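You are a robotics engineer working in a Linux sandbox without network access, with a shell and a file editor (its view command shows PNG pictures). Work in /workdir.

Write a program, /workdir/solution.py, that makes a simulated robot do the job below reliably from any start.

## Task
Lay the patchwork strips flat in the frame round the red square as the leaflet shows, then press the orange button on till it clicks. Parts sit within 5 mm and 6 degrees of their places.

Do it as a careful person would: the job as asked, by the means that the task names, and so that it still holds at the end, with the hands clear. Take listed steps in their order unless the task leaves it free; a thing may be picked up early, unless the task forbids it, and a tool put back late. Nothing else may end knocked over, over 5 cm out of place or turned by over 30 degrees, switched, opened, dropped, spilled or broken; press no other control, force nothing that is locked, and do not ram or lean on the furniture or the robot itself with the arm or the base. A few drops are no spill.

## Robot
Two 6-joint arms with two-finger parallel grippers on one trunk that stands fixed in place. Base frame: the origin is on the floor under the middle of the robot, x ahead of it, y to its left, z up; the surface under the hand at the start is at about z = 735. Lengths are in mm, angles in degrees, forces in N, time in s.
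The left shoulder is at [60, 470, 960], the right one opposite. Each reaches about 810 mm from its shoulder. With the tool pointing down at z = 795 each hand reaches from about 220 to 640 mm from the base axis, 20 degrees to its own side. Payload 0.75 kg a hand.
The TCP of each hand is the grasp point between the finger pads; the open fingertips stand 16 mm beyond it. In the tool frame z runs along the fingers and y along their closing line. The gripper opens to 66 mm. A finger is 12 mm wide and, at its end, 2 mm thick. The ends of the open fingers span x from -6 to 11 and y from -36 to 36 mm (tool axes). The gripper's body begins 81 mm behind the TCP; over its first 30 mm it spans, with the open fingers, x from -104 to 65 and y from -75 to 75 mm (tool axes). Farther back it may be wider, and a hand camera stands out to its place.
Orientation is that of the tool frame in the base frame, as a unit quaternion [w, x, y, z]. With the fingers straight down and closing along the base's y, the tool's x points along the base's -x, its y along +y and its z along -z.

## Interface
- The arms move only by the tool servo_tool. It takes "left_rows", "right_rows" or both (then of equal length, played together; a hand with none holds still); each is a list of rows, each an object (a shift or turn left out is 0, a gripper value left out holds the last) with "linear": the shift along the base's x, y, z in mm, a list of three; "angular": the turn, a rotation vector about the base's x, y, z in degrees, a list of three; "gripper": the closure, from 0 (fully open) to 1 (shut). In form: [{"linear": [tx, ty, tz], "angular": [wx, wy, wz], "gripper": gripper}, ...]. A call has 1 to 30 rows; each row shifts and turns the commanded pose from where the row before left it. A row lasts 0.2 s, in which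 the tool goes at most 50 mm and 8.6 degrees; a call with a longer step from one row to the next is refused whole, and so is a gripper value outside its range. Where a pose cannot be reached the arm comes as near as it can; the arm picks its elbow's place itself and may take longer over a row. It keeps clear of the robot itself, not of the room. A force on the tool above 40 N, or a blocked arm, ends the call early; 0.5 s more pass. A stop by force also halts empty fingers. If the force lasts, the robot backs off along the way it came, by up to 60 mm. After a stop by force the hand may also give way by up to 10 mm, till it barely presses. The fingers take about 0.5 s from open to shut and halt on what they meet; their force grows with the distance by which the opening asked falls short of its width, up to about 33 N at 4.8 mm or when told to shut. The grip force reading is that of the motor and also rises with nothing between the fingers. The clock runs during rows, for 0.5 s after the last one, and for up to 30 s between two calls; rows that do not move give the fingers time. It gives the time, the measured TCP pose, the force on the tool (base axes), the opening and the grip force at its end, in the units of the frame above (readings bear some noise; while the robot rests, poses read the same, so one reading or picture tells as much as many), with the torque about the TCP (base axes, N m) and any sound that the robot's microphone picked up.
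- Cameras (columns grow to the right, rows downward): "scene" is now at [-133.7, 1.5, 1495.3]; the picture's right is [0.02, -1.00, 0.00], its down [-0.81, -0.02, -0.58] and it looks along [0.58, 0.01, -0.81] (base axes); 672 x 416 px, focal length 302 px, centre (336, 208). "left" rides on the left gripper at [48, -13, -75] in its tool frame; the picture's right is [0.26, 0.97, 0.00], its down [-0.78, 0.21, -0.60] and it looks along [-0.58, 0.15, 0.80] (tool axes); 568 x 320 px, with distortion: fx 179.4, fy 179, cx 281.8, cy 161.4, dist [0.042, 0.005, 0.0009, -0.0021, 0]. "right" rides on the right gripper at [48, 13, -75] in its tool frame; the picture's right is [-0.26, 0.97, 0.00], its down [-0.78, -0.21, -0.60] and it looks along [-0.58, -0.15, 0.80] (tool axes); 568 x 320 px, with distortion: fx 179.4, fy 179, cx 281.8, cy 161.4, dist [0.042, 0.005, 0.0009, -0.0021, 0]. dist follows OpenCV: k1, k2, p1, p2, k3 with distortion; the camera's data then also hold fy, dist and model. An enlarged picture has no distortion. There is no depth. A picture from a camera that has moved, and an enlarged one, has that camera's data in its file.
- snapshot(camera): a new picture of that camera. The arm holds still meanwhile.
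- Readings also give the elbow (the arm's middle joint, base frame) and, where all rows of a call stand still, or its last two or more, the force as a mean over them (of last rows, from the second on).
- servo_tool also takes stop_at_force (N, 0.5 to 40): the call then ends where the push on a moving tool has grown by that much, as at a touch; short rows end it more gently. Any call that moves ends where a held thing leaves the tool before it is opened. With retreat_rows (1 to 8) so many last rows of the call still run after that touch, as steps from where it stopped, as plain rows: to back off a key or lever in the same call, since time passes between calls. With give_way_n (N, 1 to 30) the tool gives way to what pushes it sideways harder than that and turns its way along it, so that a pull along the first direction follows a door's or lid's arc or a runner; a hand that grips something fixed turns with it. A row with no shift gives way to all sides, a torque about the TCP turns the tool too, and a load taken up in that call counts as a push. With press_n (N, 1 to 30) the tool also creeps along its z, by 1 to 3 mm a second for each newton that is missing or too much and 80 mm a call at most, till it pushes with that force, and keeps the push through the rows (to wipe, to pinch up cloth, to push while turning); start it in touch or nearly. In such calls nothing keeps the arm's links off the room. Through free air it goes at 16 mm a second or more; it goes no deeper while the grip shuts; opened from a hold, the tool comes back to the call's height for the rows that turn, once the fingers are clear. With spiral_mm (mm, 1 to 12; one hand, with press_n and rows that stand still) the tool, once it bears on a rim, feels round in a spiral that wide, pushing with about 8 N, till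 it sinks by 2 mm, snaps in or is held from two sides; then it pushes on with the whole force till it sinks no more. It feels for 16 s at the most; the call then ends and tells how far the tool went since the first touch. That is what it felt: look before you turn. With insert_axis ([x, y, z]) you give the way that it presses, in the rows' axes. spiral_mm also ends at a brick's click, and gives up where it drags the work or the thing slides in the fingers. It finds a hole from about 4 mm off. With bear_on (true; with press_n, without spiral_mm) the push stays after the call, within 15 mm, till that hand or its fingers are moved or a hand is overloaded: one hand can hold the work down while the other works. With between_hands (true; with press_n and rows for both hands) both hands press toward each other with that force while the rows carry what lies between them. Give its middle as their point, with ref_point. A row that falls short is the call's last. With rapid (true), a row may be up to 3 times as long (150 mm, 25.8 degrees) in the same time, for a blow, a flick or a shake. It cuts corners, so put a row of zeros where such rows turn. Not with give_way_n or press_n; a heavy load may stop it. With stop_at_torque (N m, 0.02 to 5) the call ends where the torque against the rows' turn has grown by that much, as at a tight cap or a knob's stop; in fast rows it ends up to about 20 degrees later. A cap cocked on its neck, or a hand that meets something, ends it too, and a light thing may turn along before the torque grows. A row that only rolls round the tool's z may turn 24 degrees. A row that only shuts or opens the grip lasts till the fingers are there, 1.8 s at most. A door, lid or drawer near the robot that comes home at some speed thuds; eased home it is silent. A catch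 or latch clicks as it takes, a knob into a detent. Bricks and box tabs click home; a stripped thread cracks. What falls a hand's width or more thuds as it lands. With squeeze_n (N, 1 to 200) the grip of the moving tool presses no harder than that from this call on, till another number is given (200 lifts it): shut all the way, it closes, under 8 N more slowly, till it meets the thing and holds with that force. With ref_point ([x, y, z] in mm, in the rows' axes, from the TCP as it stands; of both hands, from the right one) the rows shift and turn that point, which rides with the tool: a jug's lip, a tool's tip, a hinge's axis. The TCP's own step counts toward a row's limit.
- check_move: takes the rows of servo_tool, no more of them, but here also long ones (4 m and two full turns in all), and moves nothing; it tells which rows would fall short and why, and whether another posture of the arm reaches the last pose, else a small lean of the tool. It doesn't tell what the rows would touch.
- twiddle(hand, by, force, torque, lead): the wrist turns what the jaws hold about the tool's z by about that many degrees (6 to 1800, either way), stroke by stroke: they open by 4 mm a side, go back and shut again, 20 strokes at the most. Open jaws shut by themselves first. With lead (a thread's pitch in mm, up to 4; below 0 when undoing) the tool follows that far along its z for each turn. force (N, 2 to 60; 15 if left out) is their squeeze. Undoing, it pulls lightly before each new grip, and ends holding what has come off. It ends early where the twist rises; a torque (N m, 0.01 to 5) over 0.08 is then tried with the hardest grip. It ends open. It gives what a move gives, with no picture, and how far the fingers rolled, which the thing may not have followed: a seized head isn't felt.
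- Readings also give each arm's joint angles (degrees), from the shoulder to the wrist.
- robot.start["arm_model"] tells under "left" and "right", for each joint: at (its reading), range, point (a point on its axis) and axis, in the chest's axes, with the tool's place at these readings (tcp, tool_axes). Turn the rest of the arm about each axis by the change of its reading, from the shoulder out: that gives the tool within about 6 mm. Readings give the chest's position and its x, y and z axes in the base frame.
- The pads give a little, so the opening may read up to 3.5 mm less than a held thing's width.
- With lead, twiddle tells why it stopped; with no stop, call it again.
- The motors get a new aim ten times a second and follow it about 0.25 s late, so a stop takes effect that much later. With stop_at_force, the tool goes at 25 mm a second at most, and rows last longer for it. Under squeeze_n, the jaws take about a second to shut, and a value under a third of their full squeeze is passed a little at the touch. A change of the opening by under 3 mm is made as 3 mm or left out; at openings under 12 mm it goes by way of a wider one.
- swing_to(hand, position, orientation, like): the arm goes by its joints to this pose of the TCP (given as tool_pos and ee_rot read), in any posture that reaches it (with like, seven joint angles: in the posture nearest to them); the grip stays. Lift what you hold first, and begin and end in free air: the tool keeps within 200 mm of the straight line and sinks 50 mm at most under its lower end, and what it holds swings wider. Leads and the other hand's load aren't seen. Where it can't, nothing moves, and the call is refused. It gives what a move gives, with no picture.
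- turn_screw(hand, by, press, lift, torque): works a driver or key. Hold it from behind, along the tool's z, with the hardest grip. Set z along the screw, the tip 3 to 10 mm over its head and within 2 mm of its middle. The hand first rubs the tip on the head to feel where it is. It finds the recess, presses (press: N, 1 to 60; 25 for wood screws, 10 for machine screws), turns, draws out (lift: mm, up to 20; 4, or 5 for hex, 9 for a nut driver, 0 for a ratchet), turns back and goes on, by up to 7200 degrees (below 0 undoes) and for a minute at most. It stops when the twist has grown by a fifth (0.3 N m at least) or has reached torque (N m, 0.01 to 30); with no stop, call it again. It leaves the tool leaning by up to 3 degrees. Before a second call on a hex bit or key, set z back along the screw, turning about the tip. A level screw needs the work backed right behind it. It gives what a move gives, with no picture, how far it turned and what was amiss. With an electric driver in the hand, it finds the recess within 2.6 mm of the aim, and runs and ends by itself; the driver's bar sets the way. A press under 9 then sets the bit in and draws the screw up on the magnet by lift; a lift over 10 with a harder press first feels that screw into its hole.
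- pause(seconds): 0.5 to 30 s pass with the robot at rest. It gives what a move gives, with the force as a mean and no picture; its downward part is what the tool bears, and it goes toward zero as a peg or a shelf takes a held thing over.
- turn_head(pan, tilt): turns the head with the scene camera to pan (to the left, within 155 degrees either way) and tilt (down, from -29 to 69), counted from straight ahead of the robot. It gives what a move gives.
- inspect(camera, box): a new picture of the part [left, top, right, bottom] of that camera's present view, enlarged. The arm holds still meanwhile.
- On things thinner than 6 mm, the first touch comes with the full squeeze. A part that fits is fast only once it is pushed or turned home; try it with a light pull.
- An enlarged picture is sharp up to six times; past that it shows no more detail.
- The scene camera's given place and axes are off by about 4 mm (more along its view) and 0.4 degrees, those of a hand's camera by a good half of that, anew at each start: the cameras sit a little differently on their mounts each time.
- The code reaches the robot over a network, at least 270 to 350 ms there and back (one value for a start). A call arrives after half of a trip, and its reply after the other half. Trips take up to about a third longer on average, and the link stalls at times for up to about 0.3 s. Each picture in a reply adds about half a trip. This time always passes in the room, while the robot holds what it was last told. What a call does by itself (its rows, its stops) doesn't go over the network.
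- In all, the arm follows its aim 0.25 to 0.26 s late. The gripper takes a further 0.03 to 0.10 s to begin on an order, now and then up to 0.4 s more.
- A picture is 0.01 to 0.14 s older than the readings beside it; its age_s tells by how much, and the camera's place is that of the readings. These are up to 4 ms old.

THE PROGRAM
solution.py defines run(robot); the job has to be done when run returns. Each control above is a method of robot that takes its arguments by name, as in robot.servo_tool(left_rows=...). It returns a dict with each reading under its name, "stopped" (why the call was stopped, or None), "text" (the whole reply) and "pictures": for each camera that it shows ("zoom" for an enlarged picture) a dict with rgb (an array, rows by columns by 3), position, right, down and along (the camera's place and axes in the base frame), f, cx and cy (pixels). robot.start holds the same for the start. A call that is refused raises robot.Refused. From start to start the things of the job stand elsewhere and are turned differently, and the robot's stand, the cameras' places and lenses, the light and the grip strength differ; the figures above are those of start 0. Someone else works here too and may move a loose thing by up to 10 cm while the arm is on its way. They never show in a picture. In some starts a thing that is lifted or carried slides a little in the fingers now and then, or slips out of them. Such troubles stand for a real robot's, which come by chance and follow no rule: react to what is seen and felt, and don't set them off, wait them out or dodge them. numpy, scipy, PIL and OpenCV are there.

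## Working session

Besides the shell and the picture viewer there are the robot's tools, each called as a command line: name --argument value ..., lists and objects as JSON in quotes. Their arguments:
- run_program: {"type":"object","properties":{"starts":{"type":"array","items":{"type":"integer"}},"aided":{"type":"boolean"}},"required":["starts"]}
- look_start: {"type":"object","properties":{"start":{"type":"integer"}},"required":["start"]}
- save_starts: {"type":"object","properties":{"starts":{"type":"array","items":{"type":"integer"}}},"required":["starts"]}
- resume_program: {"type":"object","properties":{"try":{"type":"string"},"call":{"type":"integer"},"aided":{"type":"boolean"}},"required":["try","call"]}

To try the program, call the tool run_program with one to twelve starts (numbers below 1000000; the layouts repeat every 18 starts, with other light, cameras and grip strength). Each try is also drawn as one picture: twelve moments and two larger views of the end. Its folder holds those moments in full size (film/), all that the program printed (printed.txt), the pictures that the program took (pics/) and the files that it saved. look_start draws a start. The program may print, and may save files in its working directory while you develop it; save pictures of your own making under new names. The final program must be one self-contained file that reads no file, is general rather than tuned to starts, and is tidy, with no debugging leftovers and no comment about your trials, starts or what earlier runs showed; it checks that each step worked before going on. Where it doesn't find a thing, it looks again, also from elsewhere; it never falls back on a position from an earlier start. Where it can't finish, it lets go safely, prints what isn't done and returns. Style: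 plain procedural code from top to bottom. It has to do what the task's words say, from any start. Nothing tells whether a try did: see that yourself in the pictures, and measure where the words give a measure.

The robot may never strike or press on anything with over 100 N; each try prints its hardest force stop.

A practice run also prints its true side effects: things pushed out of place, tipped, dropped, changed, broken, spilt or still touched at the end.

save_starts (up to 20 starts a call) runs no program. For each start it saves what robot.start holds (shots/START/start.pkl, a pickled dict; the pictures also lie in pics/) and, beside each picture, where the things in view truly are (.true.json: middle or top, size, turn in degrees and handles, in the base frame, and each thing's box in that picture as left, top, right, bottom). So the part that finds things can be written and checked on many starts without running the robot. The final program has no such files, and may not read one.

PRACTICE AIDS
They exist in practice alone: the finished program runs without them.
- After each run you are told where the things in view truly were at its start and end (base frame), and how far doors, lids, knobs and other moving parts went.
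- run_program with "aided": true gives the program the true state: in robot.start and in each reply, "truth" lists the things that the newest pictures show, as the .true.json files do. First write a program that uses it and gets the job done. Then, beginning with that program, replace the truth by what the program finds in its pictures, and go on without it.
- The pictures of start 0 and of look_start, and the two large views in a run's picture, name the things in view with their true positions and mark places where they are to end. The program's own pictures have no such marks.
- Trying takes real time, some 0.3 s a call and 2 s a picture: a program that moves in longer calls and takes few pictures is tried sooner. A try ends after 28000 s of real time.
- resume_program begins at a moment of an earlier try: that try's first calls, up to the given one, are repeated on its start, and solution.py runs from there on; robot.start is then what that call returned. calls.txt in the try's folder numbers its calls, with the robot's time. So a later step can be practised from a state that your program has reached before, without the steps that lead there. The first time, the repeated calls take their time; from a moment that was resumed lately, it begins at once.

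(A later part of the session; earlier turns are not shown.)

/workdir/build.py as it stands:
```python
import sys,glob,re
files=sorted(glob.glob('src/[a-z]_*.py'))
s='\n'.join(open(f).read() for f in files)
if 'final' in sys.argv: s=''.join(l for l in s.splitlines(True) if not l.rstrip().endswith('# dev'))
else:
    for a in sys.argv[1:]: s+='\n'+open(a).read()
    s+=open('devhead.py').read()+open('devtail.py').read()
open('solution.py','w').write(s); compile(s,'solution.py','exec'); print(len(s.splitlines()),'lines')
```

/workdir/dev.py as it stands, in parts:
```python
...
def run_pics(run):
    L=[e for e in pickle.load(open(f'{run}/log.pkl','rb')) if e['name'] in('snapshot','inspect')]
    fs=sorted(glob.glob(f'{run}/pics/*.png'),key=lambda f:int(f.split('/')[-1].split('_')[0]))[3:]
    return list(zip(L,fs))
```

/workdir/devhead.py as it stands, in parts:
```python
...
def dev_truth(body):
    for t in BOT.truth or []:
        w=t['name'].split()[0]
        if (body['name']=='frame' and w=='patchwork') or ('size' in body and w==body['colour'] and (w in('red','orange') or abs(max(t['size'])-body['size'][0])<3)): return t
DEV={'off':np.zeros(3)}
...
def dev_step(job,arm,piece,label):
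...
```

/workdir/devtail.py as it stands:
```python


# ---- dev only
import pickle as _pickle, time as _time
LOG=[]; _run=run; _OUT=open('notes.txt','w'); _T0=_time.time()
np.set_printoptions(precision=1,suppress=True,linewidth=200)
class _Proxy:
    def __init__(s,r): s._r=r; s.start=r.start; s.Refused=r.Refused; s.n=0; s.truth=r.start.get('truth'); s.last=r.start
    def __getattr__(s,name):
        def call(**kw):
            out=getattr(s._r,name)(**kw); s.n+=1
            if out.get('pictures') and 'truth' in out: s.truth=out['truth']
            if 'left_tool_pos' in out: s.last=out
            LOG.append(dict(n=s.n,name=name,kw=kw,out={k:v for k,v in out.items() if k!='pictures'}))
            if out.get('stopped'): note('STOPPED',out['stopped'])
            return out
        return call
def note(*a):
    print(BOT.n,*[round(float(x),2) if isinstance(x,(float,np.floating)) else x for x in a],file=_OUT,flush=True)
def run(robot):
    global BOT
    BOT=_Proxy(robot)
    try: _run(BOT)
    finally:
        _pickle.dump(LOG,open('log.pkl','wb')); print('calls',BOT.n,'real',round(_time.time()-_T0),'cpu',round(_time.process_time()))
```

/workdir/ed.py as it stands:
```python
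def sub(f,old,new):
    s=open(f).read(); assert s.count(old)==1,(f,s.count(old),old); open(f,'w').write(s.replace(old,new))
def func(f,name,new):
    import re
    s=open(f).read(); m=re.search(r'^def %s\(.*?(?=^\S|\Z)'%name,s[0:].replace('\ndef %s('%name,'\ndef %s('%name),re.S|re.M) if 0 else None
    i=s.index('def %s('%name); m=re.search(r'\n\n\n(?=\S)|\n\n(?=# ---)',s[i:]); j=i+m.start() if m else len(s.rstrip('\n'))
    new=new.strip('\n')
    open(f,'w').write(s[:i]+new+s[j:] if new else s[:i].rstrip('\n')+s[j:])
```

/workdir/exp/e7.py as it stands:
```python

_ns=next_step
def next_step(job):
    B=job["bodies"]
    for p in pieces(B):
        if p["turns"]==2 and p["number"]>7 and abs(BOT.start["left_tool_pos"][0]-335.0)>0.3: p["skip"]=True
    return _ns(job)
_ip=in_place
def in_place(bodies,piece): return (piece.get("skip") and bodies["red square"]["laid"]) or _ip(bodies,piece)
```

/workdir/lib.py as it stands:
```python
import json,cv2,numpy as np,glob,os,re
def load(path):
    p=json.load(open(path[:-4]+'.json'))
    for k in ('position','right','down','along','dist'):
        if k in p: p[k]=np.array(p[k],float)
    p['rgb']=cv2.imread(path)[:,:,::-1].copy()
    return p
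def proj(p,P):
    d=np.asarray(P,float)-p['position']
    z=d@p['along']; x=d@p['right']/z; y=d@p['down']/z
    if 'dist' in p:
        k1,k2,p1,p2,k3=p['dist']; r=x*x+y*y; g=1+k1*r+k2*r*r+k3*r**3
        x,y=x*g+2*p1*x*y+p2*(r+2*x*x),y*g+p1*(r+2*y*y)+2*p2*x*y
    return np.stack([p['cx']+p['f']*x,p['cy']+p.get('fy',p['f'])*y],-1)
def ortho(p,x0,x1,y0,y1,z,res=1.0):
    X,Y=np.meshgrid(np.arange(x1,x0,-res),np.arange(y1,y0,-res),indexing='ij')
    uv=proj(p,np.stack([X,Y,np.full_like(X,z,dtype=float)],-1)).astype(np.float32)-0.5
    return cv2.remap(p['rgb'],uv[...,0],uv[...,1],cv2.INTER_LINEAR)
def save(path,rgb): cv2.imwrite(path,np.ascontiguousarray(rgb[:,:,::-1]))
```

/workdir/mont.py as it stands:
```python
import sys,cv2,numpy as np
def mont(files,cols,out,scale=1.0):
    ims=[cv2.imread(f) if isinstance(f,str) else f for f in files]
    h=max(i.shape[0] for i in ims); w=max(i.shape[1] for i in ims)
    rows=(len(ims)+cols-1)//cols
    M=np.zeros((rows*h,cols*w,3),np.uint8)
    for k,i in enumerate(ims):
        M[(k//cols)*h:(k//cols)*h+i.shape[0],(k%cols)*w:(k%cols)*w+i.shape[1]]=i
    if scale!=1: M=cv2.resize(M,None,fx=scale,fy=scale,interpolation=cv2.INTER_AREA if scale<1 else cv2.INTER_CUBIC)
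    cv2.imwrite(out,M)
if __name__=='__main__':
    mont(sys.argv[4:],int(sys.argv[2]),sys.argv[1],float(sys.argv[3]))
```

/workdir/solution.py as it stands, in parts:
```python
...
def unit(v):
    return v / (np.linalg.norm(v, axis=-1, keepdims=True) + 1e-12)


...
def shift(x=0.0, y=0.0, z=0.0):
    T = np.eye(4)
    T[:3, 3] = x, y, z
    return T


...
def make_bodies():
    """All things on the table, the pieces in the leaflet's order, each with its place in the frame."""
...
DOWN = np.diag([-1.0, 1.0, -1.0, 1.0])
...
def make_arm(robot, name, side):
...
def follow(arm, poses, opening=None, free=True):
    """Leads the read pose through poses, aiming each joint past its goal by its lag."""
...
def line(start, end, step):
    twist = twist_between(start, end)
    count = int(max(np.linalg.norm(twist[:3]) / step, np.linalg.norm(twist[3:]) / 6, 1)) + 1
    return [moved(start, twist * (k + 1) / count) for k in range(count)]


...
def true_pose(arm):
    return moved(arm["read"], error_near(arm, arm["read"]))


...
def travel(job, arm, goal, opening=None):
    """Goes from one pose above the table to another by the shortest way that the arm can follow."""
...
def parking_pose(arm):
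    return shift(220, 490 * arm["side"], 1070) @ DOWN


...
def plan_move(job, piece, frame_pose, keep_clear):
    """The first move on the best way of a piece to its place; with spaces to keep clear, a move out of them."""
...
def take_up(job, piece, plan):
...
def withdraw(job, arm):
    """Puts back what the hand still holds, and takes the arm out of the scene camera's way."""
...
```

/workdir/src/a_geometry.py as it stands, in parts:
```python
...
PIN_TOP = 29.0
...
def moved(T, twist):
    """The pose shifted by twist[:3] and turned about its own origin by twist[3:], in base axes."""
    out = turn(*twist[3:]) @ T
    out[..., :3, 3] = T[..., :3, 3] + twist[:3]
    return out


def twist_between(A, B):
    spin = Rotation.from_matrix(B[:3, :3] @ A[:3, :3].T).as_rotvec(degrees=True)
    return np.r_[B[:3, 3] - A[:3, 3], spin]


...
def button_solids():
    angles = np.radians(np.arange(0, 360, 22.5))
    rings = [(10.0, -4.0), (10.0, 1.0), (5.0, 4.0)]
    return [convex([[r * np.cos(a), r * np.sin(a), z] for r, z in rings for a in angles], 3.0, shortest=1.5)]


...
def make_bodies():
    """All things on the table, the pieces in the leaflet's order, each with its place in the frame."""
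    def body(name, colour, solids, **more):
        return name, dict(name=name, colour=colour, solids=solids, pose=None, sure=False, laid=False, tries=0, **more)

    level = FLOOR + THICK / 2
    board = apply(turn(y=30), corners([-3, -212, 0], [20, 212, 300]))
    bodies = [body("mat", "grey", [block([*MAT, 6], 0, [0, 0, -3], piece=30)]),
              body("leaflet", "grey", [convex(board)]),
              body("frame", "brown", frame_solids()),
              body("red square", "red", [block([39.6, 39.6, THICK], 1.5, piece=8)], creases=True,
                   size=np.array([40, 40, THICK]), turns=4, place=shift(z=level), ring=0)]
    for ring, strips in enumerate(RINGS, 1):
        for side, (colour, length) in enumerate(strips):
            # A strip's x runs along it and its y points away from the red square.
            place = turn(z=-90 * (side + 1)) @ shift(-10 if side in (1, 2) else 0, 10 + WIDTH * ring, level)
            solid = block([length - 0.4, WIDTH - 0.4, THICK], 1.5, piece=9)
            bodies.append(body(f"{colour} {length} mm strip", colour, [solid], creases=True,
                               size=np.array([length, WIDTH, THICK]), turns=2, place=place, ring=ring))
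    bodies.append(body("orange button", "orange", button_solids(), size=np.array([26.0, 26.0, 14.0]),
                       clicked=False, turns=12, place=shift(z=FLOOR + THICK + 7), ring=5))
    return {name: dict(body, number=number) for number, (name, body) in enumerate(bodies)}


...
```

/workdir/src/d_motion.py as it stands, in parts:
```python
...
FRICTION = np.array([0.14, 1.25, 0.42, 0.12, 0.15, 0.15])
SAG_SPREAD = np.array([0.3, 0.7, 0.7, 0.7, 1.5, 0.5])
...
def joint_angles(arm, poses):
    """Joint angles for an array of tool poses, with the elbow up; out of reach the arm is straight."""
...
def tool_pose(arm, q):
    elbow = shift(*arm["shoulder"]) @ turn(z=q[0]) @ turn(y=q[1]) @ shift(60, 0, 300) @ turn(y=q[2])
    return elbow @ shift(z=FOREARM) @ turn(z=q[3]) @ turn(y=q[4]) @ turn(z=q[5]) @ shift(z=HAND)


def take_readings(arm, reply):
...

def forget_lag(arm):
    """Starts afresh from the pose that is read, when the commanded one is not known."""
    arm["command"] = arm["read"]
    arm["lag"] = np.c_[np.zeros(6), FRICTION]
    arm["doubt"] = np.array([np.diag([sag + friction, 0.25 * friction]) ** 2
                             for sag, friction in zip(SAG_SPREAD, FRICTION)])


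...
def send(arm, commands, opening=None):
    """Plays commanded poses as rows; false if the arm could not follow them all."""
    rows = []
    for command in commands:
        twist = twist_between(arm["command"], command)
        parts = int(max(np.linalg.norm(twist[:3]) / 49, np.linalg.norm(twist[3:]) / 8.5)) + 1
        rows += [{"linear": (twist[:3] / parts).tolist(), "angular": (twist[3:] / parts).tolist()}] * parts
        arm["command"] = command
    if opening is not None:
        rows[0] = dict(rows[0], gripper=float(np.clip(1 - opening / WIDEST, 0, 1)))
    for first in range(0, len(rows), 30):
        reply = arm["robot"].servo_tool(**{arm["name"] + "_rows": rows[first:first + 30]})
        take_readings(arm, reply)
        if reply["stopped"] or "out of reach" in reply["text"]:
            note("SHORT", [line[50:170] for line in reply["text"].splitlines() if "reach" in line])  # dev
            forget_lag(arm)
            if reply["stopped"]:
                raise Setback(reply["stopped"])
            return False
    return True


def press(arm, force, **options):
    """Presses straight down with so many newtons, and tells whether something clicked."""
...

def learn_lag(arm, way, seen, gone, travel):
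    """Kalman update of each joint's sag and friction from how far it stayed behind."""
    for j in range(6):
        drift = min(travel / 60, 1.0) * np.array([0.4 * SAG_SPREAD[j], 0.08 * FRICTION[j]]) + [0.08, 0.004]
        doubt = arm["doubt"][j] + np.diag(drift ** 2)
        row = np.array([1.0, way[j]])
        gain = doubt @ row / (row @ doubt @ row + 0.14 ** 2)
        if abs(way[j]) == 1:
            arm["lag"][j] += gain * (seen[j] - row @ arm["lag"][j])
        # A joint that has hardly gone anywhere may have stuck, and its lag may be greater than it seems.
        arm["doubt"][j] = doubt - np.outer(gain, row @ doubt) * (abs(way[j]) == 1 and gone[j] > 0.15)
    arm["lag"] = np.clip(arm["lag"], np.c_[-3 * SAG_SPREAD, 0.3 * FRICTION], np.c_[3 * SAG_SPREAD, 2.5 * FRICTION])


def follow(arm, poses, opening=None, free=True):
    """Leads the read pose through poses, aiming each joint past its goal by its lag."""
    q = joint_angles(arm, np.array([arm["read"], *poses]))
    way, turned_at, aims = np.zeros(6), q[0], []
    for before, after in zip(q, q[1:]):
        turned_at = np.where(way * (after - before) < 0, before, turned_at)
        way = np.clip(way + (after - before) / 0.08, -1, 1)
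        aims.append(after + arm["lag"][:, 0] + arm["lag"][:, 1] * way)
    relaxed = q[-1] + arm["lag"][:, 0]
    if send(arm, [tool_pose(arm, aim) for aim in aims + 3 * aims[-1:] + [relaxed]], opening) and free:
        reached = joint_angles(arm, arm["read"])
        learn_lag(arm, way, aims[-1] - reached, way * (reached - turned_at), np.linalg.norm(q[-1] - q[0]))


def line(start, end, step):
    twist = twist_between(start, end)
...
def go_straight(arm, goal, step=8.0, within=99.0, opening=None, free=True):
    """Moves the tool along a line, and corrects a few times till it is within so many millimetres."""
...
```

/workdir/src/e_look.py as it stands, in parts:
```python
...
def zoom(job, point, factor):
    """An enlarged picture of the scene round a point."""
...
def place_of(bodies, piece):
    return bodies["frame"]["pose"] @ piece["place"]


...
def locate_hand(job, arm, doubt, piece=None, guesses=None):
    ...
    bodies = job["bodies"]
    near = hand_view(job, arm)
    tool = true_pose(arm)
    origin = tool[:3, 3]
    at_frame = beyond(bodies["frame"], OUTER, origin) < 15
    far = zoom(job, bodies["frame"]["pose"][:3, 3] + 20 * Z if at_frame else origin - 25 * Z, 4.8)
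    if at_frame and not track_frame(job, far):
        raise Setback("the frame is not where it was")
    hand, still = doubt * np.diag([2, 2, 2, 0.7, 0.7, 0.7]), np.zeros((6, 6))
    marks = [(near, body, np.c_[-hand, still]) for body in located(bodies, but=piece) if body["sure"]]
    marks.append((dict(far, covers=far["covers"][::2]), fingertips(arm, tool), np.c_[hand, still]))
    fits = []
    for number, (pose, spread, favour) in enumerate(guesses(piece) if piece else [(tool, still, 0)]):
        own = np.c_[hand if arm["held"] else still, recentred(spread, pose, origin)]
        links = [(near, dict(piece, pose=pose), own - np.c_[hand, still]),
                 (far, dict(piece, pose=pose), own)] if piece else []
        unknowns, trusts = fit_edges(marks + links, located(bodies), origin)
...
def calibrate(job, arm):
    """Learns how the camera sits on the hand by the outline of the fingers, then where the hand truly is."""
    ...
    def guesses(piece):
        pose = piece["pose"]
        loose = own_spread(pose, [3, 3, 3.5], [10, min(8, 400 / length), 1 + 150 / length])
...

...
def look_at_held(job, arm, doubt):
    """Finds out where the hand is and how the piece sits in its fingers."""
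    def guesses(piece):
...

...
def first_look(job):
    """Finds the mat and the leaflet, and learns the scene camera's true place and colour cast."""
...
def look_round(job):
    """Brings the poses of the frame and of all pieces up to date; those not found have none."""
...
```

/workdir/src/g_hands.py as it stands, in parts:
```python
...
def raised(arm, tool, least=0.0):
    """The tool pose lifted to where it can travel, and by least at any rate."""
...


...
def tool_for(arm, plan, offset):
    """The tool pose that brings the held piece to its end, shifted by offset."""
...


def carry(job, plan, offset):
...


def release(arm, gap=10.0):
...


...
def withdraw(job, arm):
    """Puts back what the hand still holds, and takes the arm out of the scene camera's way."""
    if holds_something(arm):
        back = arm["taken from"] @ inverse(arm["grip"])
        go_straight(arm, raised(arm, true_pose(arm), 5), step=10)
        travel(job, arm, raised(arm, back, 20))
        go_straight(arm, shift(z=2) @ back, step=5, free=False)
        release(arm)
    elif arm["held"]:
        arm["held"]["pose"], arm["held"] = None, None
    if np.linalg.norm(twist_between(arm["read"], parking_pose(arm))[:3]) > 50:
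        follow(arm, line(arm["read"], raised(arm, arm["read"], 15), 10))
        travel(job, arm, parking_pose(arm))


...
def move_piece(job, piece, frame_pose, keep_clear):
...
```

```bash
cd /workdir && cat > rng.sh <<'EOF'
#!/bin/bash
awk -v a=$2 -v b=$3 '$1>=a && $1<=b' $1/notes.txt | grep -v "ROUND\| frame \[" | tr -s ' ' | cut -c1-${4:-170}
EOF
chmod +x rng.sh; ./rng.sh runs/014_start0 345 366; ./rng.sh runs/014_start0 432 441;  ./rng.sh runs/014_start0 803 811; echo; ./rng.sh runs/014_start5 242 250; ./rng.sh runs/014_start5 525 556 420
```

```text
345 miss [1.3 0. 0.6 0.2 0. 0. ]
345 travel 39 0.0
349 look [-1.4 -2.4 0.8 -0.6 -0.2 -0.4] marks 0.79/136 fing 0.00/0 piece 0.70/21 0.00/0 g 1 [0.51, 0.7] [ -1.1 0.2 -10.2 -0.2 8.9 0.2] ERR [-1.9 -1.6 -8.7] yaw 0.7 tilt 1
350 miss [-1.4 -4.9 -2.2 -0.8 0.7 -0.7]
351 miss [ 0.4 -2.8 2.8 -0.2 -0. -1. ]
352 miss [-0.5 0.1 -1.1 0.5 -0. -0.8]
354 look [-1. -0.1 -0.1 -0.4 0.2 -0.5] marks 0.76/158 fing 0.00/0 piece 0.67/21 0.00/0 g 0 [0.67, 0.69] [ 0.5 -0.2 -0.6 -0.2 0.1 -0.1] ERR [ 0.8 -1. -10. ] yaw 0.3 tilt 0
355 miss [ 1. -3.4 13.9 -0.5 -0.7 -0.6]
356 miss [-0.9 -0.2 -0.9 0.3 0.3 -0.6]
356 > low 6.0 think [1.1 6.3 5. ] true [ 0.9 4. 15. ] yaw -0.8 tilt 8 F [-5.3 11.9 -0.4]
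357 miss [-2.2 -2.5 1.3 -0.1 -0. -1. ]
357 > snug think [ 2.1 -0.5 7.3] true [ 1.9 -2. 18. ] yaw -0.8 tilt 8 F [ 2. -7.6 -1.6]
358 miss [-1.7 -0.2 2.6 0.1 -0.1 -0.8]
359 miss [-0.8 -1.7 4.8 0. 0.1 -0.6]
360 miss [-0.7 -1.8 2.5 -0.2 -0.1 -0.7]
361 miss [-1.6 -0.9 -0.8 0. -0.3 -1.1]
361 > easy think [1.4 0.3 4.3] true [ 0.9 -1. 15. ] yaw -0.8 tilt 9 F [ 6.9 -17.8 -0.6]
362 > free true [-1.1 6. 4. ] yaw 1.2 tilt 64 F [ 1.7 -3.7 -0.3]
363 miss [-0.9 -1.2 -1.4 0.1 0.1 -0.9]
366 look [-1.1 -0.4 -0.5 0.1 -0.3 0.2] marks 0.65/173 fing 0.00/0 piece 0.39/26 0.00/0 g 0 [0.39, 0.41] [0.1 5.2 0. 0. 0. 0.9] ERR [-0.9 16. -2. ] yaw -0.2 tilt 0/90
366 AFTER yellow 100 mm strip True [-4.4 0.1 0.2 0. ]
432 miss [ 3.9 -0.9 2.8 0.2 -0.4 -0.1]
432 travel 37 0.0
436 look [ 0.3 2. 3.9 0.8 -0.7 -0.7] marks 0.70/180 fing 0.00/0 piece 0.95/19 0.00/0 g 1 [0.81, 0.95] [ 0.5 0.1 -1.8 0.1 1.4 -0.1] ERR [-1.1 0. -2.9] yaw 0.6 tilt 2/2
437 miss [ 2.7 4.1 -2.5 0.5 -0.8 -0.4]
438 miss [ 3.3 5.4 5.8 1.2 -0.6 0. ]
439 miss [ 1. 5.1 5.2 0.9 -0.4 -0. ]
440 miss [ 3.5 5.3 7.9 1.2 -0.6 -0.1]
441 miss [ 0.4 8.3 9.8 1.2 -0.8 0.1]
441 SETBACK the hand does not get where it should
803 miss [ 2.2 0.4 4. 0.1 -0.5 -0.2]
803 travel 12 0.0
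806 look [ 1. -2. -0.5 0.1 -0.9 -0.3] marks 0.75/214 fing 0.00/0 piece 0.90/25 0.82/46 g 0 [0.85, 0.86] [ 0. 0. 0.6 -0.2 -0. -0.1] 
807 miss [ 5.6 6.3 7.3 1. -0.3 -0.2]
808 miss [ 4.7 6.3 6.8 1. -0.5 0. ]
809 miss [ 5.4 7.8 8.8 1.3 -0.7 -0.2]
810 miss [ 4.5 7.9 8.3 1.2 -0.4 0.3]
811 miss [ 4.3 6. 6.3 0.9 -0.6 0.2]
811 SETBACK the hand does not get where it should

242 PUSH teal 60 mm strip 0 [ 4.4 0.2 -0.1 0. ]
242 STAND right [381.6 -62.1 771. -0.8 0. 0. ] 0.0
242 travel 17 0.0
245 look [ 0.2 0.3 -0.9 -0.3 -0.2 -0. ] marks 0.75/159 fing 0.00/0
246 miss [ 3.6 9.2 9.6 1.6 0.5 -0.6]
247 miss [ 4.8 5.3 7.4 0.6 -0.2 -0. ]
248 miss [ 4.4 6.9 8.1 0.7 -0.6 0.2]
249 miss [ 7. 4. 8.6 0.5 -0.5 -0.5]
250 miss [ 5.1 5.7 8. 0.7 -0.2 0.1]
250 SETBACK the hand does not get where it should
525 miss [-5.1 9.4 -5.8 3.5 1.8 1. ]
526 miss [ 2.3 -2.7 -2.2 -0.4 -0.1 0.1]
527 miss [ 2.4 -0.6 -2.2 0. -0.4 0. ]
528 miss [ 1.3 -1.2 0.7 -0.4 -0.1 0.2]
530 look [ 0. -0.1 -0.4 -0. -0.2 0. ] marks 0.70/109 fing 0.00/0 piece 0.96/10 0.00/0 g 0 [0.96, 0.96] [ 0. 0. -0.1 0. -0. 0. ] 
531 miss [ 0.5 -2.3 4. -0.5 -0.2 -0.2]
532 miss [ 0.8 -1. 2.5 -0.2 -0.1 -0.1]
533 miss [ 1.1 -3.3 3.1 -0.4 -0.2 -0. ]
534 miss [ 0.7 -1.9 -1.5 -0.4 -0.3 -0. ]
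535 miss [-0.5 -0.9 -0.7 -0.3 0.1 0.1]
535 > over think [-0.5 -1. 7.3] F [ 1.4 -2. -1. ]
536 miss [ 0.5 -1.3 4.1 -0.2 -0.2 0. ]
536 > on think [ 0.5 -1.4 6.1] F [-8.6 12.5 0.6]
537 STOPPED stopped in row 12 (left hand): it sank and bears again, or is held from two sides; the commanded pose is now the measured one
537 PRESS ["left joints allow a turn about the tool's z of: [30.0, -310.0]", 'the left tool went since the first touch: [2.4, 0.3, -6.4]', 'stopped in row 12 (left hand): it sank and bears again, or is held from two sides; the commanded pose is now the measured one']
537 > pressed think [ 6. -5.4 -1.1] F [ 2.4 -4.7 3.6]
538 > free F [ 4.2 -6.7 -0.5]
539 miss [ 0.8 0.5 -3.9 0.4 0.2 0.1]
542 look [-0.5 0. 0.2 0.1 -0.3 0.1] marks 0.67/155 fing 0.00/0 piece 0.81/16 0.01/2 g 0 [0.73, 0.54] [ 4.2 -5.1 0. 0. 0. -0. ] 
542 AFTER orange button True [-5. 4.3 -4.3 0. ]
543 travel 29 0.0
548 STAND right [423.1 -56.7 794. -0.8 0. 0. ] 0.0
548 travel 17 0.0
551 look [-1.5 -0.1 0.9 0.2 -0.1 0.5] marks 0.77/216 fing 0.01/14
552 miss [ 2.6 8.9 2.6 1.2 0.6 -0.3]
553 miss [ 5.9 7. 3.6 0.7 -0.3 -0.1]
554 miss [ 5.8 5.8 4.1 0.6 -0.5 -0.1]
555 miss [ 7. 7.7 8.9 0.8 -0.7 0.1]
556 miss [ 8.2 7.9 9.7 1.1 -0.8 -0.2]
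556 SETBACK the hand does not get where it should
```

```bash
cd /workdir && python3 mont.py pics/tmp.png 1 0.85 runs/014_start0/look0349.jpg runs/014_start0/look0366.jpg runs/014_start5/look0530.jpg runs/014_start5/look0542.jpg; cat > t11.py <<'EOF'
from dev import *
np.set_printoptions(precision=1,suppress=True,linewidth=200)
L=pickle.load(open(sys.argv[1]+'/log.pkl','rb'))
for h in ('left','right'):
    arm={'name':h,'clicks':0}; C=None; out=[]
    for e in L:
        r=e['kw'].get(h+'_rows')
        if not r or e['name']!='servo_tool': continue
        take_readings(arm,e['out'])
        if C is None or e['out']['stopped']: C=arm['read']; out.append('RESET'); continue
        for x in r: C=moved(C,np.r_[x['linear'],x['angular']])
        if arm['read'][2,3]>1030: out.append('%d%s'%(e['n'],twist_between(C,arm['read']).round().astype(int)))
    print(h,' '.join(out[:26]).replace('  ',' '))
EOF
python3 t11.py runs/014_start0
```

```text
left RESET 21[0 0 2 0 0 0] 93[-1 1 5 0 0 0] 243[-3 0 4 0 0 0] 265[-1 1 4 0 0 0] 298[-2 1 4 0 0 0] 368[-2 0 3 0 0 0] 512[-2 4 6 0 0 0] 549[2 2 6 0 0 0] 644[-1 4 6 0 0 0] 677[-2 2 9 0 0 0] 735[0 1 2 0 1 0]
right RESET 33[0 1 1 0 0 0] 51[-3 2 -3 0 0 0] 73[-3 0 -2 0 1 0] 111[-2 0 -1 0 0 0] RESET 143[ 2 5 14 1 1 0] 176[1 3 9 1 2 0] 209[ 3 3 12 1 1 0] 330[ 1 5 11 1 1 0] 388[-2 4 11 1 2 0] 420[-2 5 10 1 2 0] 448[ 1 5 12 1 1 0] 492[ 0 5 13 1 1 0] 581[ 1 7 12 1 1 0] 611[ 1 4 11 1 2 0] 714[ 2 3 12 1 1 0] 766[ 1 5 15 1 1 0] 790[ 2 4 12 1 1 0] 817[ 2 4 12 1 1 0] 845[ 3 2 14 1 1 0] 872[ 2 4 14 1 1 0] 900[ 2 3 13 1 1 0] 929[ 2 5 13 1 2 0] 960[ 1 5 12 1 1 0] 989[ 2 5 13 1 1 0]
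```

View /workdir/pics/tmp.png

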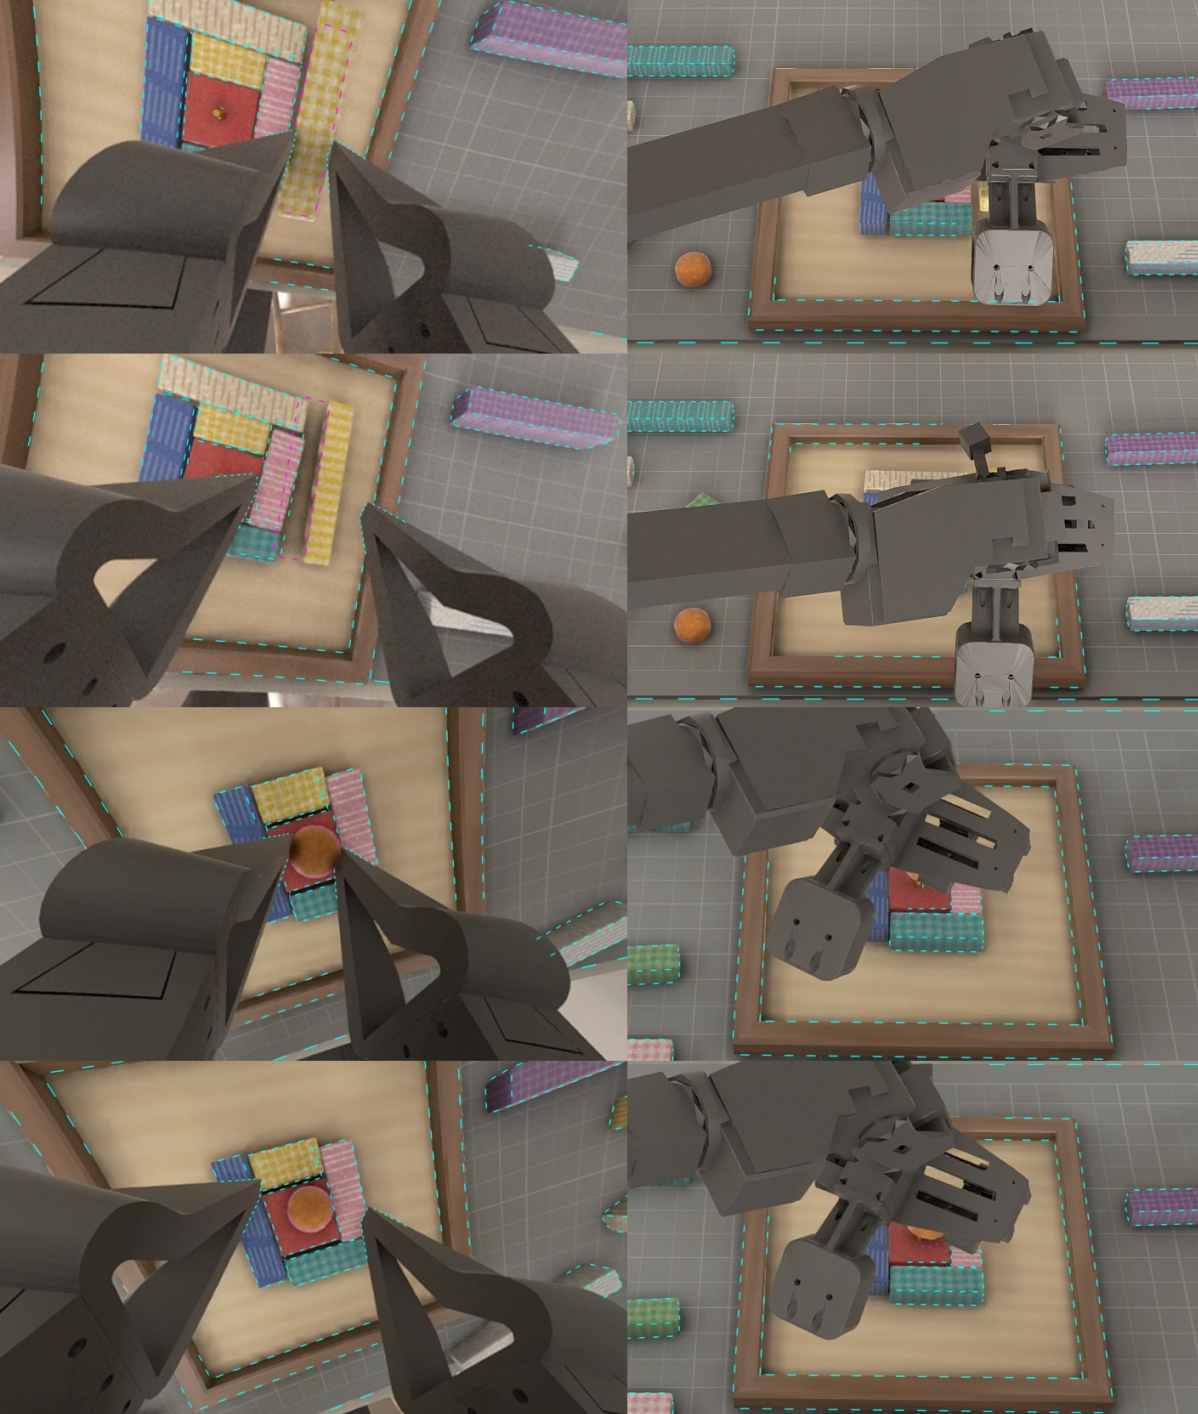

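```bash
cd /workdir && cat >> devhead.py <<'EOF'
def dev_case(job,arm,piece,doubt,near,far,guesses):
    q=dev_truth(piece) if piece else None
    c=dict(n=BOT.n,doubt=doubt,piece=piece and piece['name'],poses={k:(b['pose'],b['sure']) for k,b in job['bodies'].items()},tool=true_pose(arm),opening=arm['opening'],held=bool(arm['held']),
      near={k:v for k,v in near.items() if k!='rgb'},far={k:v for k,v in far.items() if k!='rgb'},guesses=guesses(piece) if piece else None,truth=q,off=DEV['off'],grip=arm.get('grip'))
    _pickle.dump(c,open('cases.pkl','ab'))
EOF
python3 - <<'EOF'
from ed import *
sub('src/e_look.py','''    hand, still = doubt *''','''    dev_case(job, arm, piece, doubt, near, far, guesses)  # dev
    hand, still = doubt *''')
sub('devtail.py','''    BOT=_Proxy(robot)
''','''    BOT=_Proxy(robot); open('source.py','w').write(open('solution.py').read())
''')
EOF
python3 build.py exp/e7.py; cat > replay.py <<'EOF'
import sys,os,pickle,runpy,glob,shutil,lib
run=os.path.abspath(sys.argv[1]); src=os.path.abspath(sys.argv[2]) if len(sys.argv)>2 else run+'/source.py'
L=pickle.load(open(run+'/log.pkl','rb')); s=int(run.split('start')[-1])
class R:
    class Refused(Exception): pass
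    k=0
    start=pickle.load(open(run+'/start.pkl' if os.path.exists(run+'/start.pkl') else f'/workdir/shots/{s}/start.pkl','rb'))
    def __getattr__(s,name):
        def call(**kw):
            e=L[R.k]; R.k+=1; assert e['name']==name,(e['n'],e['name'],name)
            o=dict(e['out']); f=glob.glob(run+'/pics/%03d_*.png'%(e['n']+1))
            if name in('snapshot','inspect'): o['pictures']={x.split('_')[-1][:-4]:lib.load(x) for x in f}
            return o
        return call
d=run+'/replay'; shutil.rmtree(d,ignore_errors=True); os.makedirs(d); shutil.copy(src,d+'/solution.py'); os.chdir(d)
runpy.run_path('solution.py')['run'](R())
EOF
cp solution.py /tmp/s014.py; ls runs/014_start0/pics | sed -n '7,16p' | tr '\n' ' '
(python3 replay.py runs/014_start0 /tmp/s014.py > /tmp/r0.txt 2>&1; python3 replay.py runs/014_start5 /tmp/s014.py > /tmp/r5.txt 2>&1) &
cat > exp/e9.py <<'EOF'
def run(robot):
    arms=[make_arm(robot,"left",1),make_arm(robot,"right",-1)]
    job={"robot":robot,"bodies":make_bodies(),"arms":arms}; B=job["bodies"]
    for arm in arms: follow(arm,line(arm["read"],parking_pose(arm),40))
    first_look(job); look_round(job)
    for arm in arms: calibrate(job,arm); withdraw(job,arm)
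    b=B["orange button"]; plan=plan_move(job,b,B["frame"]["pose"],[]); take_up(job,b,plan); arm=plan["arm"]; s=arm["side"]
    travel(job,arm,shift(380,150*s,950)@DOWN)
    P=np.array([330,60*s,1080.]); eye=unit(job["scene"]["pose"][:3,3]-P)
    for k in (0,0.5,1.1):
        z=unit(-s*Y+k*eye); x=unit(np.cross(z,np.cross(eye,z)))*-1; y=np.cross(z,x)
        for sg in (1,-1):
            q=Rotation.from_matrix(np.c_[sg*x,sg*y,z]).as_quat()
            try: robot.swing_to(hand=arm["name"],position=P.tolist(),orientation=[q[3],*q[:3]])
            except robot.Refused as e: print(e); continue
            v=zoom(job,P+12*z,8); cv2.imwrite("button%d.png"%(10*k),v["rgb"][:,:,::-1]); print(np.linalg.norm(job["scene"]["pose"][:3,3]-P)/v["f"][0]); break
    cv2.imwrite("pin.png",zoom(job,B["frame"]["pose"][:3,3]+20*Z,8)["rgb"][:,:,::-1])
EOF
python3 build.py exp/e9.py; grep -h "  > " runs/014_start0/notes.txt | awk '/low/{printf "\n"} {printf "%s", $0}' | sed 's/F \[[^]]*\]//g; s/  */ /g; s/[0-9]* > //g; s/tilt /t/g; s/yaw /y/g;s/think //g;s/true //g;s/\[ /[/g' | cut -c1-230
```

```text
1735 lines
005_scene.json 005_scene.png 006_zoom.json 006_zoom.png 007_zoom.json 007_zoom.png 008_zoom.json 008_zoom.png 010_zoom.json 010_zoom.png 1743 lines
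over [-0. 0.1 24.5] [0. 0. 26.] y0.1 t1 on [-1.3 -1.3 18.7] [-1. -1. 20.] y0.1 t1 pressed [1.5 0.4 -0.7] [0. 0. 1.] y0.1 t2 free [0. 0. 0.] y0.1 t0 
low 7.7 [1. 5.3 6.1] [0.8 5. 7. ] y0.3 t1 snug [-0.7 -0.1 8.1] [-1.1 -1. 9. ] y0.3 t2 easy [0.4 -0.2 7.6] [-0.1 -1. 9. ] y1.3 t1 free [-0.2 2. 0. ] y1.3 t0 
low 7.1 [-0.5 5.5 7.7] [-1.2 5.9 8. ] y-0.7 t0 snug [-0.7 -1.7 6.5] [-1.1 -1.1 7. ] y-0.7 t0 easy [-1.3 -1.8 5.6] [-2.1 -1.1 6. ] y0.3 t0 free [-2.1 -0.1 0. ] y0.3 t0 
low 9.6 [-0.6 6.4 9.2] [0.8 6. 10. ] y0.3 t1 snug [-0.8 0.6 9.4] [0.9 1. 10. ] y0.3 t2 easy [-1.1 0.9 8.6] [0.9 1. 9. ] y0.3 t1 free [-0.1 1. 0. ] y0.3 t0 
low 9.4 [0.7 4.8 10.1] [2.8 6. 11. ] y0.3 t0 snug [-0.5 -1.8 11.2] [1.9 -1. 12. ] y0.3 t0 easy [-0.2 -0.1 8.4] [1.9 1. 10. ] y0.3 t1 free [1.9 1. 0. ] y0.3 t0 
low 7.1 [-0.4 4.8 7.5] [-0.3 6. 8. ] y0.3 t1 snug [0.7 -1.9 6.4] [0.8 -1. 7. ] y-0.7 t1 easy [0.8 -2.6 6.3] [-0.2 -1. 7. ] y-0.7 t1 free [-0.2 -1. 0. ] y-0.7 t0 
low 6.0 [1.1 6.3 5. ] [0.9 4. 15. ] y-0.8 t8 snug [2.1 -0.5 7.3] [1.9 -2. 18. ] y-0.8 t8 easy [1.4 0.3 4.3] [0.9 -1. 15. ] y-0.8 t9 free [-1.1 6. 4. ] y1.2 t64 
low 10.4 [-0.5 5.6 11.7] [-0.3 5. 11. ] y-0.7 t2 snug [-0.5 -0.5 9.9] [-0.2 -1. 9. ] y-0.7 t1 easy [0.5 -0.4 9.8] [0.8 -1. 9. ] y-0.7 t2 free [0.8 -0. 0. ] y-0.7 t0 
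low 6.6 [0.2 9.3 8.6] [1.7 9. 11. ] y0.3 t1 snug [1.4 0.3 13.6] [2.8 0. 16. ] y0.3 t1 easy [0.4 2.8 9. ] [1.8 2. 11. ] y0.3 t1 free [1.8 2. 0. ] y0.3 t0 
low 7.9 [-0.3 5.3 8.8] [-1.3 7. 9. ] y0.2 t0 snug [-1.1 -3.3 6.8] [-1.2 -2. 7. ] y0.2 t0 easy [-0.5 -2.8 6.4] [-1.2 -1. 7. ] y0.2 t0 free [-0.2 -1. 0. ] y0.2 t0 
low 9.2 [0.7 7.3 9.2] [-0.3 8. 10. ] y0.3 t1 snug [-0.5 -2.2 9.8] [-1.3 -0. 11. ] y0.3 t1 easy [-0.9 -0.8 9.4] [-1.3 1. 10. ] y0.3 t1 free [-1.3 2. 0. ] y0.3 t0 
low 8.9 [0.3 6.8 7.9] [-0.4 4.9 8. ] y0.3 t1 snug [1.5 0. 8. ] [1.6 -2. 8. ] y0.3 t1 easy [0. 0.3 8.5] [-0.4 -2.1 9. ] y0.3 t1 free [-0.4 -0.1 0. ] y0.3 t0 
low 7.5 [0.2 6.2 8. ] [2.6 7. 8. ] y0.3 t1 snug [0.9 -2.5 8.5] [2.6 -2. 9. ] y0.3 t0 easy [0.3 -2.4 6.2] [2.6 -2. 6. ] y0.3 t1 free [1.6 -2. 0. ] y0.3 t0 
low 10.0 [1.1 6.2 10.5] [1.6 7. 10. ] y-0.8 t0 snug [1.2 -2.3 6.5] [1.6 -2. 7. ] y0.2 t0 easy [1. -2.2 6.5] [1.6 -1. 7. ] y0.2 t0 free [1.6 -1. 0. ] y0.2 t0 
low 10.0 [0.7 6.7 10.4] [-0.4 8. 11. ] y0.3 t0 snug [1.9 -1.6 7.8] [0.6 -1. 8. ] y-0.7 t0 easy [1.4 -1.8 8.4] [0.6 -1. 9. ] y-0.7 t1 free [0.6 -1. 0. ] y-0.7 t0 
```

run_program --starts '[5]'

```text
start 5: the program ran to its end; ended at 102 s after 54 calls; force stops 0; side effects: lc button is still touched; picture: runs/015_start5/film.png
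truly, at the start (base frame, mm): patchwork frame middle [461.0, -52.0, 755.0], turned -89.0 degrees; red centre square middle [295.0, -114.0, 749.0], turned -77.0 degrees; yellow patchwork strip middle [286.0, -11.0, 749.0], turned -130.0 degrees; pink patchwork strip middle [358.0, -212.0, 749.0], turned 156.0 degrees; teal patchwork strip middle [506.0, 347.0, 749.0], turned 177.0 degrees; blue patchwork strip middle [557.0, 139.0, 749.0], turned -87.0 degrees; cream patchwork strip middle [327.0, -375.0, 749.0], turned 125.0 degrees; yellow patchwork strip middle [304.0, 355.0, 749.0], turned -155.0 degrees; green patchwork strip middle [351.0, -512.0, 746.0], turned 171.0 degrees; purple patchwork strip middle [466.0, -262.0, 749.0], turned -87.0 degrees; pink patchwork strip middle [300.0, 156.0, 749.0], turned -89.0 degrees; white patchwork strip middle [280.0, -221.0, 749.0], turned -70.0 degrees; blue patchwork strip middle [559.0, 283.0, 749.0], turned -89.0 degrees; teal patchwork strip middle [494.0, 178.0, 749.0], turned -89.0 degrees; yellow patchwork strip middle [420.0, -372.0, 749.0], turned 85.0 degrees; cream patchwork strip middle [417.0, 369.0, 749.0], turned 98.0 degrees
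truly, at the end (base frame, mm): patchwork frame middle [461.0, -52.0, 755.0], turned -89.0 degrees; red centre square middle [295.0, -114.0, 749.0], turned -77.0 degrees; yellow patchwork strip middle [286.0, -11.0, 749.0], turned -130.0 degrees; pink patchwork strip middle [358.0, -212.0, 749.0], turned 156.0 degrees; teal patchwork strip middle [506.0, 347.0, 749.0], turned 177.0 degrees; blue patchwork strip middle [557.0, 139.0, 749.0], turned -87.0 degrees; cream patchwork strip middle [327.0, -375.0, 749.0], turned 125.0 degrees; yellow patchwork strip middle [304.0, 355.0, 749.0], turned -155.0 degrees; green patchwork strip middle [351.0, -512.0, 746.0], turned 171.0 degrees; purple patchwork strip middle [466.0, -262.0, 749.0], turned -87.0 degrees; pink patchwork strip middle [300.0, 156.0, 749.0], turned -89.0 degrees; white patchwork strip middle [280.0, -221.0, 749.0], turned -70.0 degrees; blue patchwork strip middle [559.0, 283.0, 749.0], turned -89.0 degrees; teal patchwork strip middle [494.0, 178.0, 749.0], turned -89.0 degrees; yellow patchwork strip middle [420.0, -372.0, 749.0], turned 85.0 degrees; cream patchwork strip middle [417.0, 369.0, 749.0], turned 98.0 degrees
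it found no way there; nothing moved
[ WARN:0@82.561] global loadsave.cpp:1063 imwrite_ Unsupported depth image for selected encoder is fallbacked to CV_8U.
0.2271805266265769
it found no way there; nothing moved
0.2271805266265769
it found no way there; nothing moved
0.2271805266265769
calls 51 real 88 cpu 24
```

```bash
cd /workdir && python3 -c "
import cv2,numpy as np
I=[cv2.imread('runs/015_start5/%s.png'%n) for n in('button0','button5','button11','pin')]
def c(a,r=110):
    h,w=a.shape[:2]; return cv2.resize((255*(a[h//2-r:h//2+r,w//2-r:w//2+r]/255)**.6).astype(np.uint8),(330,330),interpolation=cv2.INTER_CUBIC)
cv2.imwrite('pics/tmp.png',np.hstack([c(a) for a in I[:3]]+[c(I[3],40)]))"; cat /tmp/r0.txt
```

```text
calls 8 real 6 cpu 7
Traceback (most recent call last):
  File "/workdir/replay.py", line 16, in <module>
    runpy.run_path('solution.py')['run'](R())
    ~~~~~~~~~~~~~~~~~~~~~~~~~~~~~~~~~~~~^^^^^
  File "solution.py", line 1733, in run
    try: _run(BOT)
         ~~~~^^^^^
  File "solution.py", line 1626, in run
    look_round(job)
    ~~~~~~~~~~^^^^^
  File "solution.py", line 1106, in look_round
    views = table_views(job)
  File "solution.py", line 1044, in table_views
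    return [zoom(job, apply(job["bodies"]["mat"]["pose"], [0, y, 0]), 2.6) for y in (305, -305)]
            ~~~~^^^^^^^^^^^^^^^^^^^^^^^^^^^^^^^^^^^^^^^^^^^^^^^^^^^^^^^^^^
  File "solution.py", line 887, in zoom
    return dict(as_view(reply["pictures"]["zoom"]), pose=scene["pose"], grey=scene["grey"], covers=covers)
                        ~~~~~~~~~~~~~~~~~^^^^^^^^
KeyError: 'zoom'
```

View /workdir/pics/tmp.png

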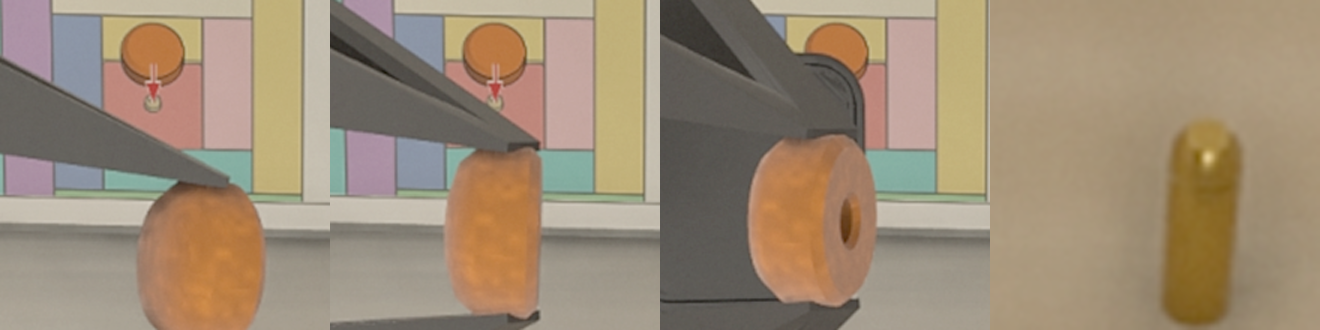

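```bash
cd /workdir && python3 - <<'EOF'
from ed import *
sub('replay.py',"f=glob.glob(run+'/pics/%03d_*.png'%(e['n']+1))","f=[next(PICS)] if name in('snapshot','inspect') else []")
sub('replay.py',"class R:","PICS=iter(sorted(glob.glob(run+'/pics/*.png'),key=lambda f:int(f.split('/')[-1].split('_')[0]))[3:])\nclass R:")
EOF
ls runs/014_start0/pics/*.png | wc -l; python3 -c "
import pickle
print(sum(e['name'] in('snapshot','inspect') for e in pickle.load(open('/workdir/runs/014_start0/log.pkl','rb'))))"
(python3 replay.py runs/014_start0 /tmp/s014.py > /tmp/r0.txt 2>&1; python3 replay.py runs/014_start5 /tmp/s014.py > /tmp/r5.txt 2>&1) &
python3 - <<'EOF'
from ed import *
A,B,C,D,E,F,G,H=['src/'+n+'.py' for n in 'a_geometry b_fit c_survey d_motion e_look f_plan g_hands h_task'.split()]
sub(A,'[(10.0, -4.0), (10.0, 1.0), (5.0, 4.0)]','[(9.7, -4.0), (9.7, 1.3), (4.5, 4.0)]')
sub(A,'[26.0, 26.0, 14.0]','[25.0, 25.0, 14.0]')
func(D,'forget_lag','''
def forget_lag(arm):
    """Starts afresh from the pose that is read, when the commanded one is not known."""
    arm["command"], arm["friction"] = arm["read"], FRICTION
    arm["doubt"] = np.array([np.diag([sag + friction, 0.25 * friction]) ** 2
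                             for sag, friction in zip(SAG_SPREAD, FRICTION)])
''')
func(D,'learn_lag','''
def learn_lag(arm, way, short, gone, travel):
    """Kalman update from how far each joint stayed short of its goal: keeps its friction, returns its sag."""
    change = np.zeros((6, 2))
    for j in range(6):
        drift = min(travel / 60, 1.0) * np.array([0.4 * SAG_SPREAD[j], 0.08 * FRICTION[j]]) + [0.08, 0.004]
        doubt = arm["doubt"][j] + np.diag(drift ** 2)
        row = np.array([1.0, way[j]])
        gain = doubt @ row / (row @ doubt @ row + 0.14 ** 2) * (abs(way[j]) == 1)
        change[j] = gain * np.clip(short[j], -3, 3)
        # A joint that has hardly gone anywhere may have stuck, and its lag may be greater than it seems.
        arm["doubt"][j] = doubt - np.outer(gain, row @ doubt) * (gone[j] > 0.15)
    arm["friction"] = np.clip(arm["friction"] + change[:, 1], 0.3 * FRICTION, 2 * FRICTION)
    return change[:, 0]
''')
func(D,'follow','''
def follow(arm, poses, opening=None, free=True):
    """Leads the read pose through poses, aiming each joint past its goal by its friction."""
    q = joint_angles(arm, np.array([arm["read"], *poses]))
    way, turned_at, aims = np.zeros(6), q[0], []
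    for before, after in zip(q, q[1:]):
        turned_at = np.where(way * (after - before) < 0, before, turned_at)
        way = np.clip(way + (after - before) / 0.08, -1, 1)
        aims.append(after + arm["friction"] * way)
    if send(arm, [tool_pose(arm, aim) for aim in aims + 3 * aims[-1:] + [q[-1]]], opening) and free:
        reached = joint_angles(arm, arm["read"])
        sag = learn_lag(arm, way, q[-1] - reached, way * (reached - turned_at), np.linalg.norm(q[-1] - q[0]))
        # Rows count from the last command, so taking it to lie lower makes the next ones allow for the sag.
        arm["command"] = tool_pose(arm, q[-1] - sag)
''')
sub(G,'''        follow(arm, line(arm["read"], raised(arm, arm["read"], 15), 10))
''','''        go_straight(arm, raised(arm, true_pose(arm), 15), step=10, within=9)
''')
EOF
cat > exp/e10.py <<'EOF'
_fp=fit_on_pin
def fit_on_pin(job,piece,plan):
    arm=plan["arm"]
    clear = PIN_TOP - piece["place"][2, 3] + piece["size"][2] / 2
    carry(job, plan, 0 * Z)
    go_straight(arm, tool_for(arm, plan, (clear + 6) * Z), within=2.5)
    look_at_held(job, arm, 0.7)
    if piece["ring"]==0:
        go_straight(arm, tool_for(arm, plan, (clear + 2) * Z), within=1.3); dev_step(job,arm,piece,"over")
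        for h in (14,6,0):
            go_straight(arm, tool_for(arm, plan, h * Z), step=2, free=False); dev_step(job,arm,piece,"h%d"%h)
        release(arm); piece["pose"] = place_of(job["bodies"], piece); return
    for x,y in ((0,0),(2,0),(4,0),(-2,0),(-4,0),(0,2),(0,4),(0,-2),(0,-4),(0,0)):
        go_straight(arm, tool_for(arm, plan, [x,y,clear+2]), within=1.3); dev_step(job,arm,piece,"over %d %d"%(x,y))
        go_straight(arm, tool_for(arm, plan, [x,y,0]), step=2, free=False); dev_step(job,arm,piece,"     on")
    look_at_held(job, arm, 0.7); dev_step(job,arm,piece,"looked")
    for f in (4,8,14,20,28):
        press(arm,f); dev_step(job,arm,piece,"press %d"%f)
        if arm["clicks"]: break
    look_at_held(job, arm, 0.7); dev_step(job,arm,piece,"looked")
    release(arm); piece["pose"] = place_of(job["bodies"], piece)
def run(robot):
    arms=[make_arm(robot,"left",1),make_arm(robot,"right",-1)]
    job={"robot":robot,"bodies":make_bodies(),"arms":arms}; B=job["bodies"]
    for arm in arms: follow(arm,line(arm["read"],parking_pose(arm),40))
    first_look(job); look_round(job)
    for arm in arms: calibrate(job,arm); withdraw(job,arm)
    for n in ("red square","orange button"):
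        for k in range(3):
            if B[n]["laid"]: break
            try: move_piece(job,B[n],B["frame"]["pose"],[])
            except Setback as e: print(e)
            for arm in arms: withdraw(job,arm)
            look_round(job)
EOF
python3 build.py exp/e10.py
```

```text
416
413
1761 lines
```

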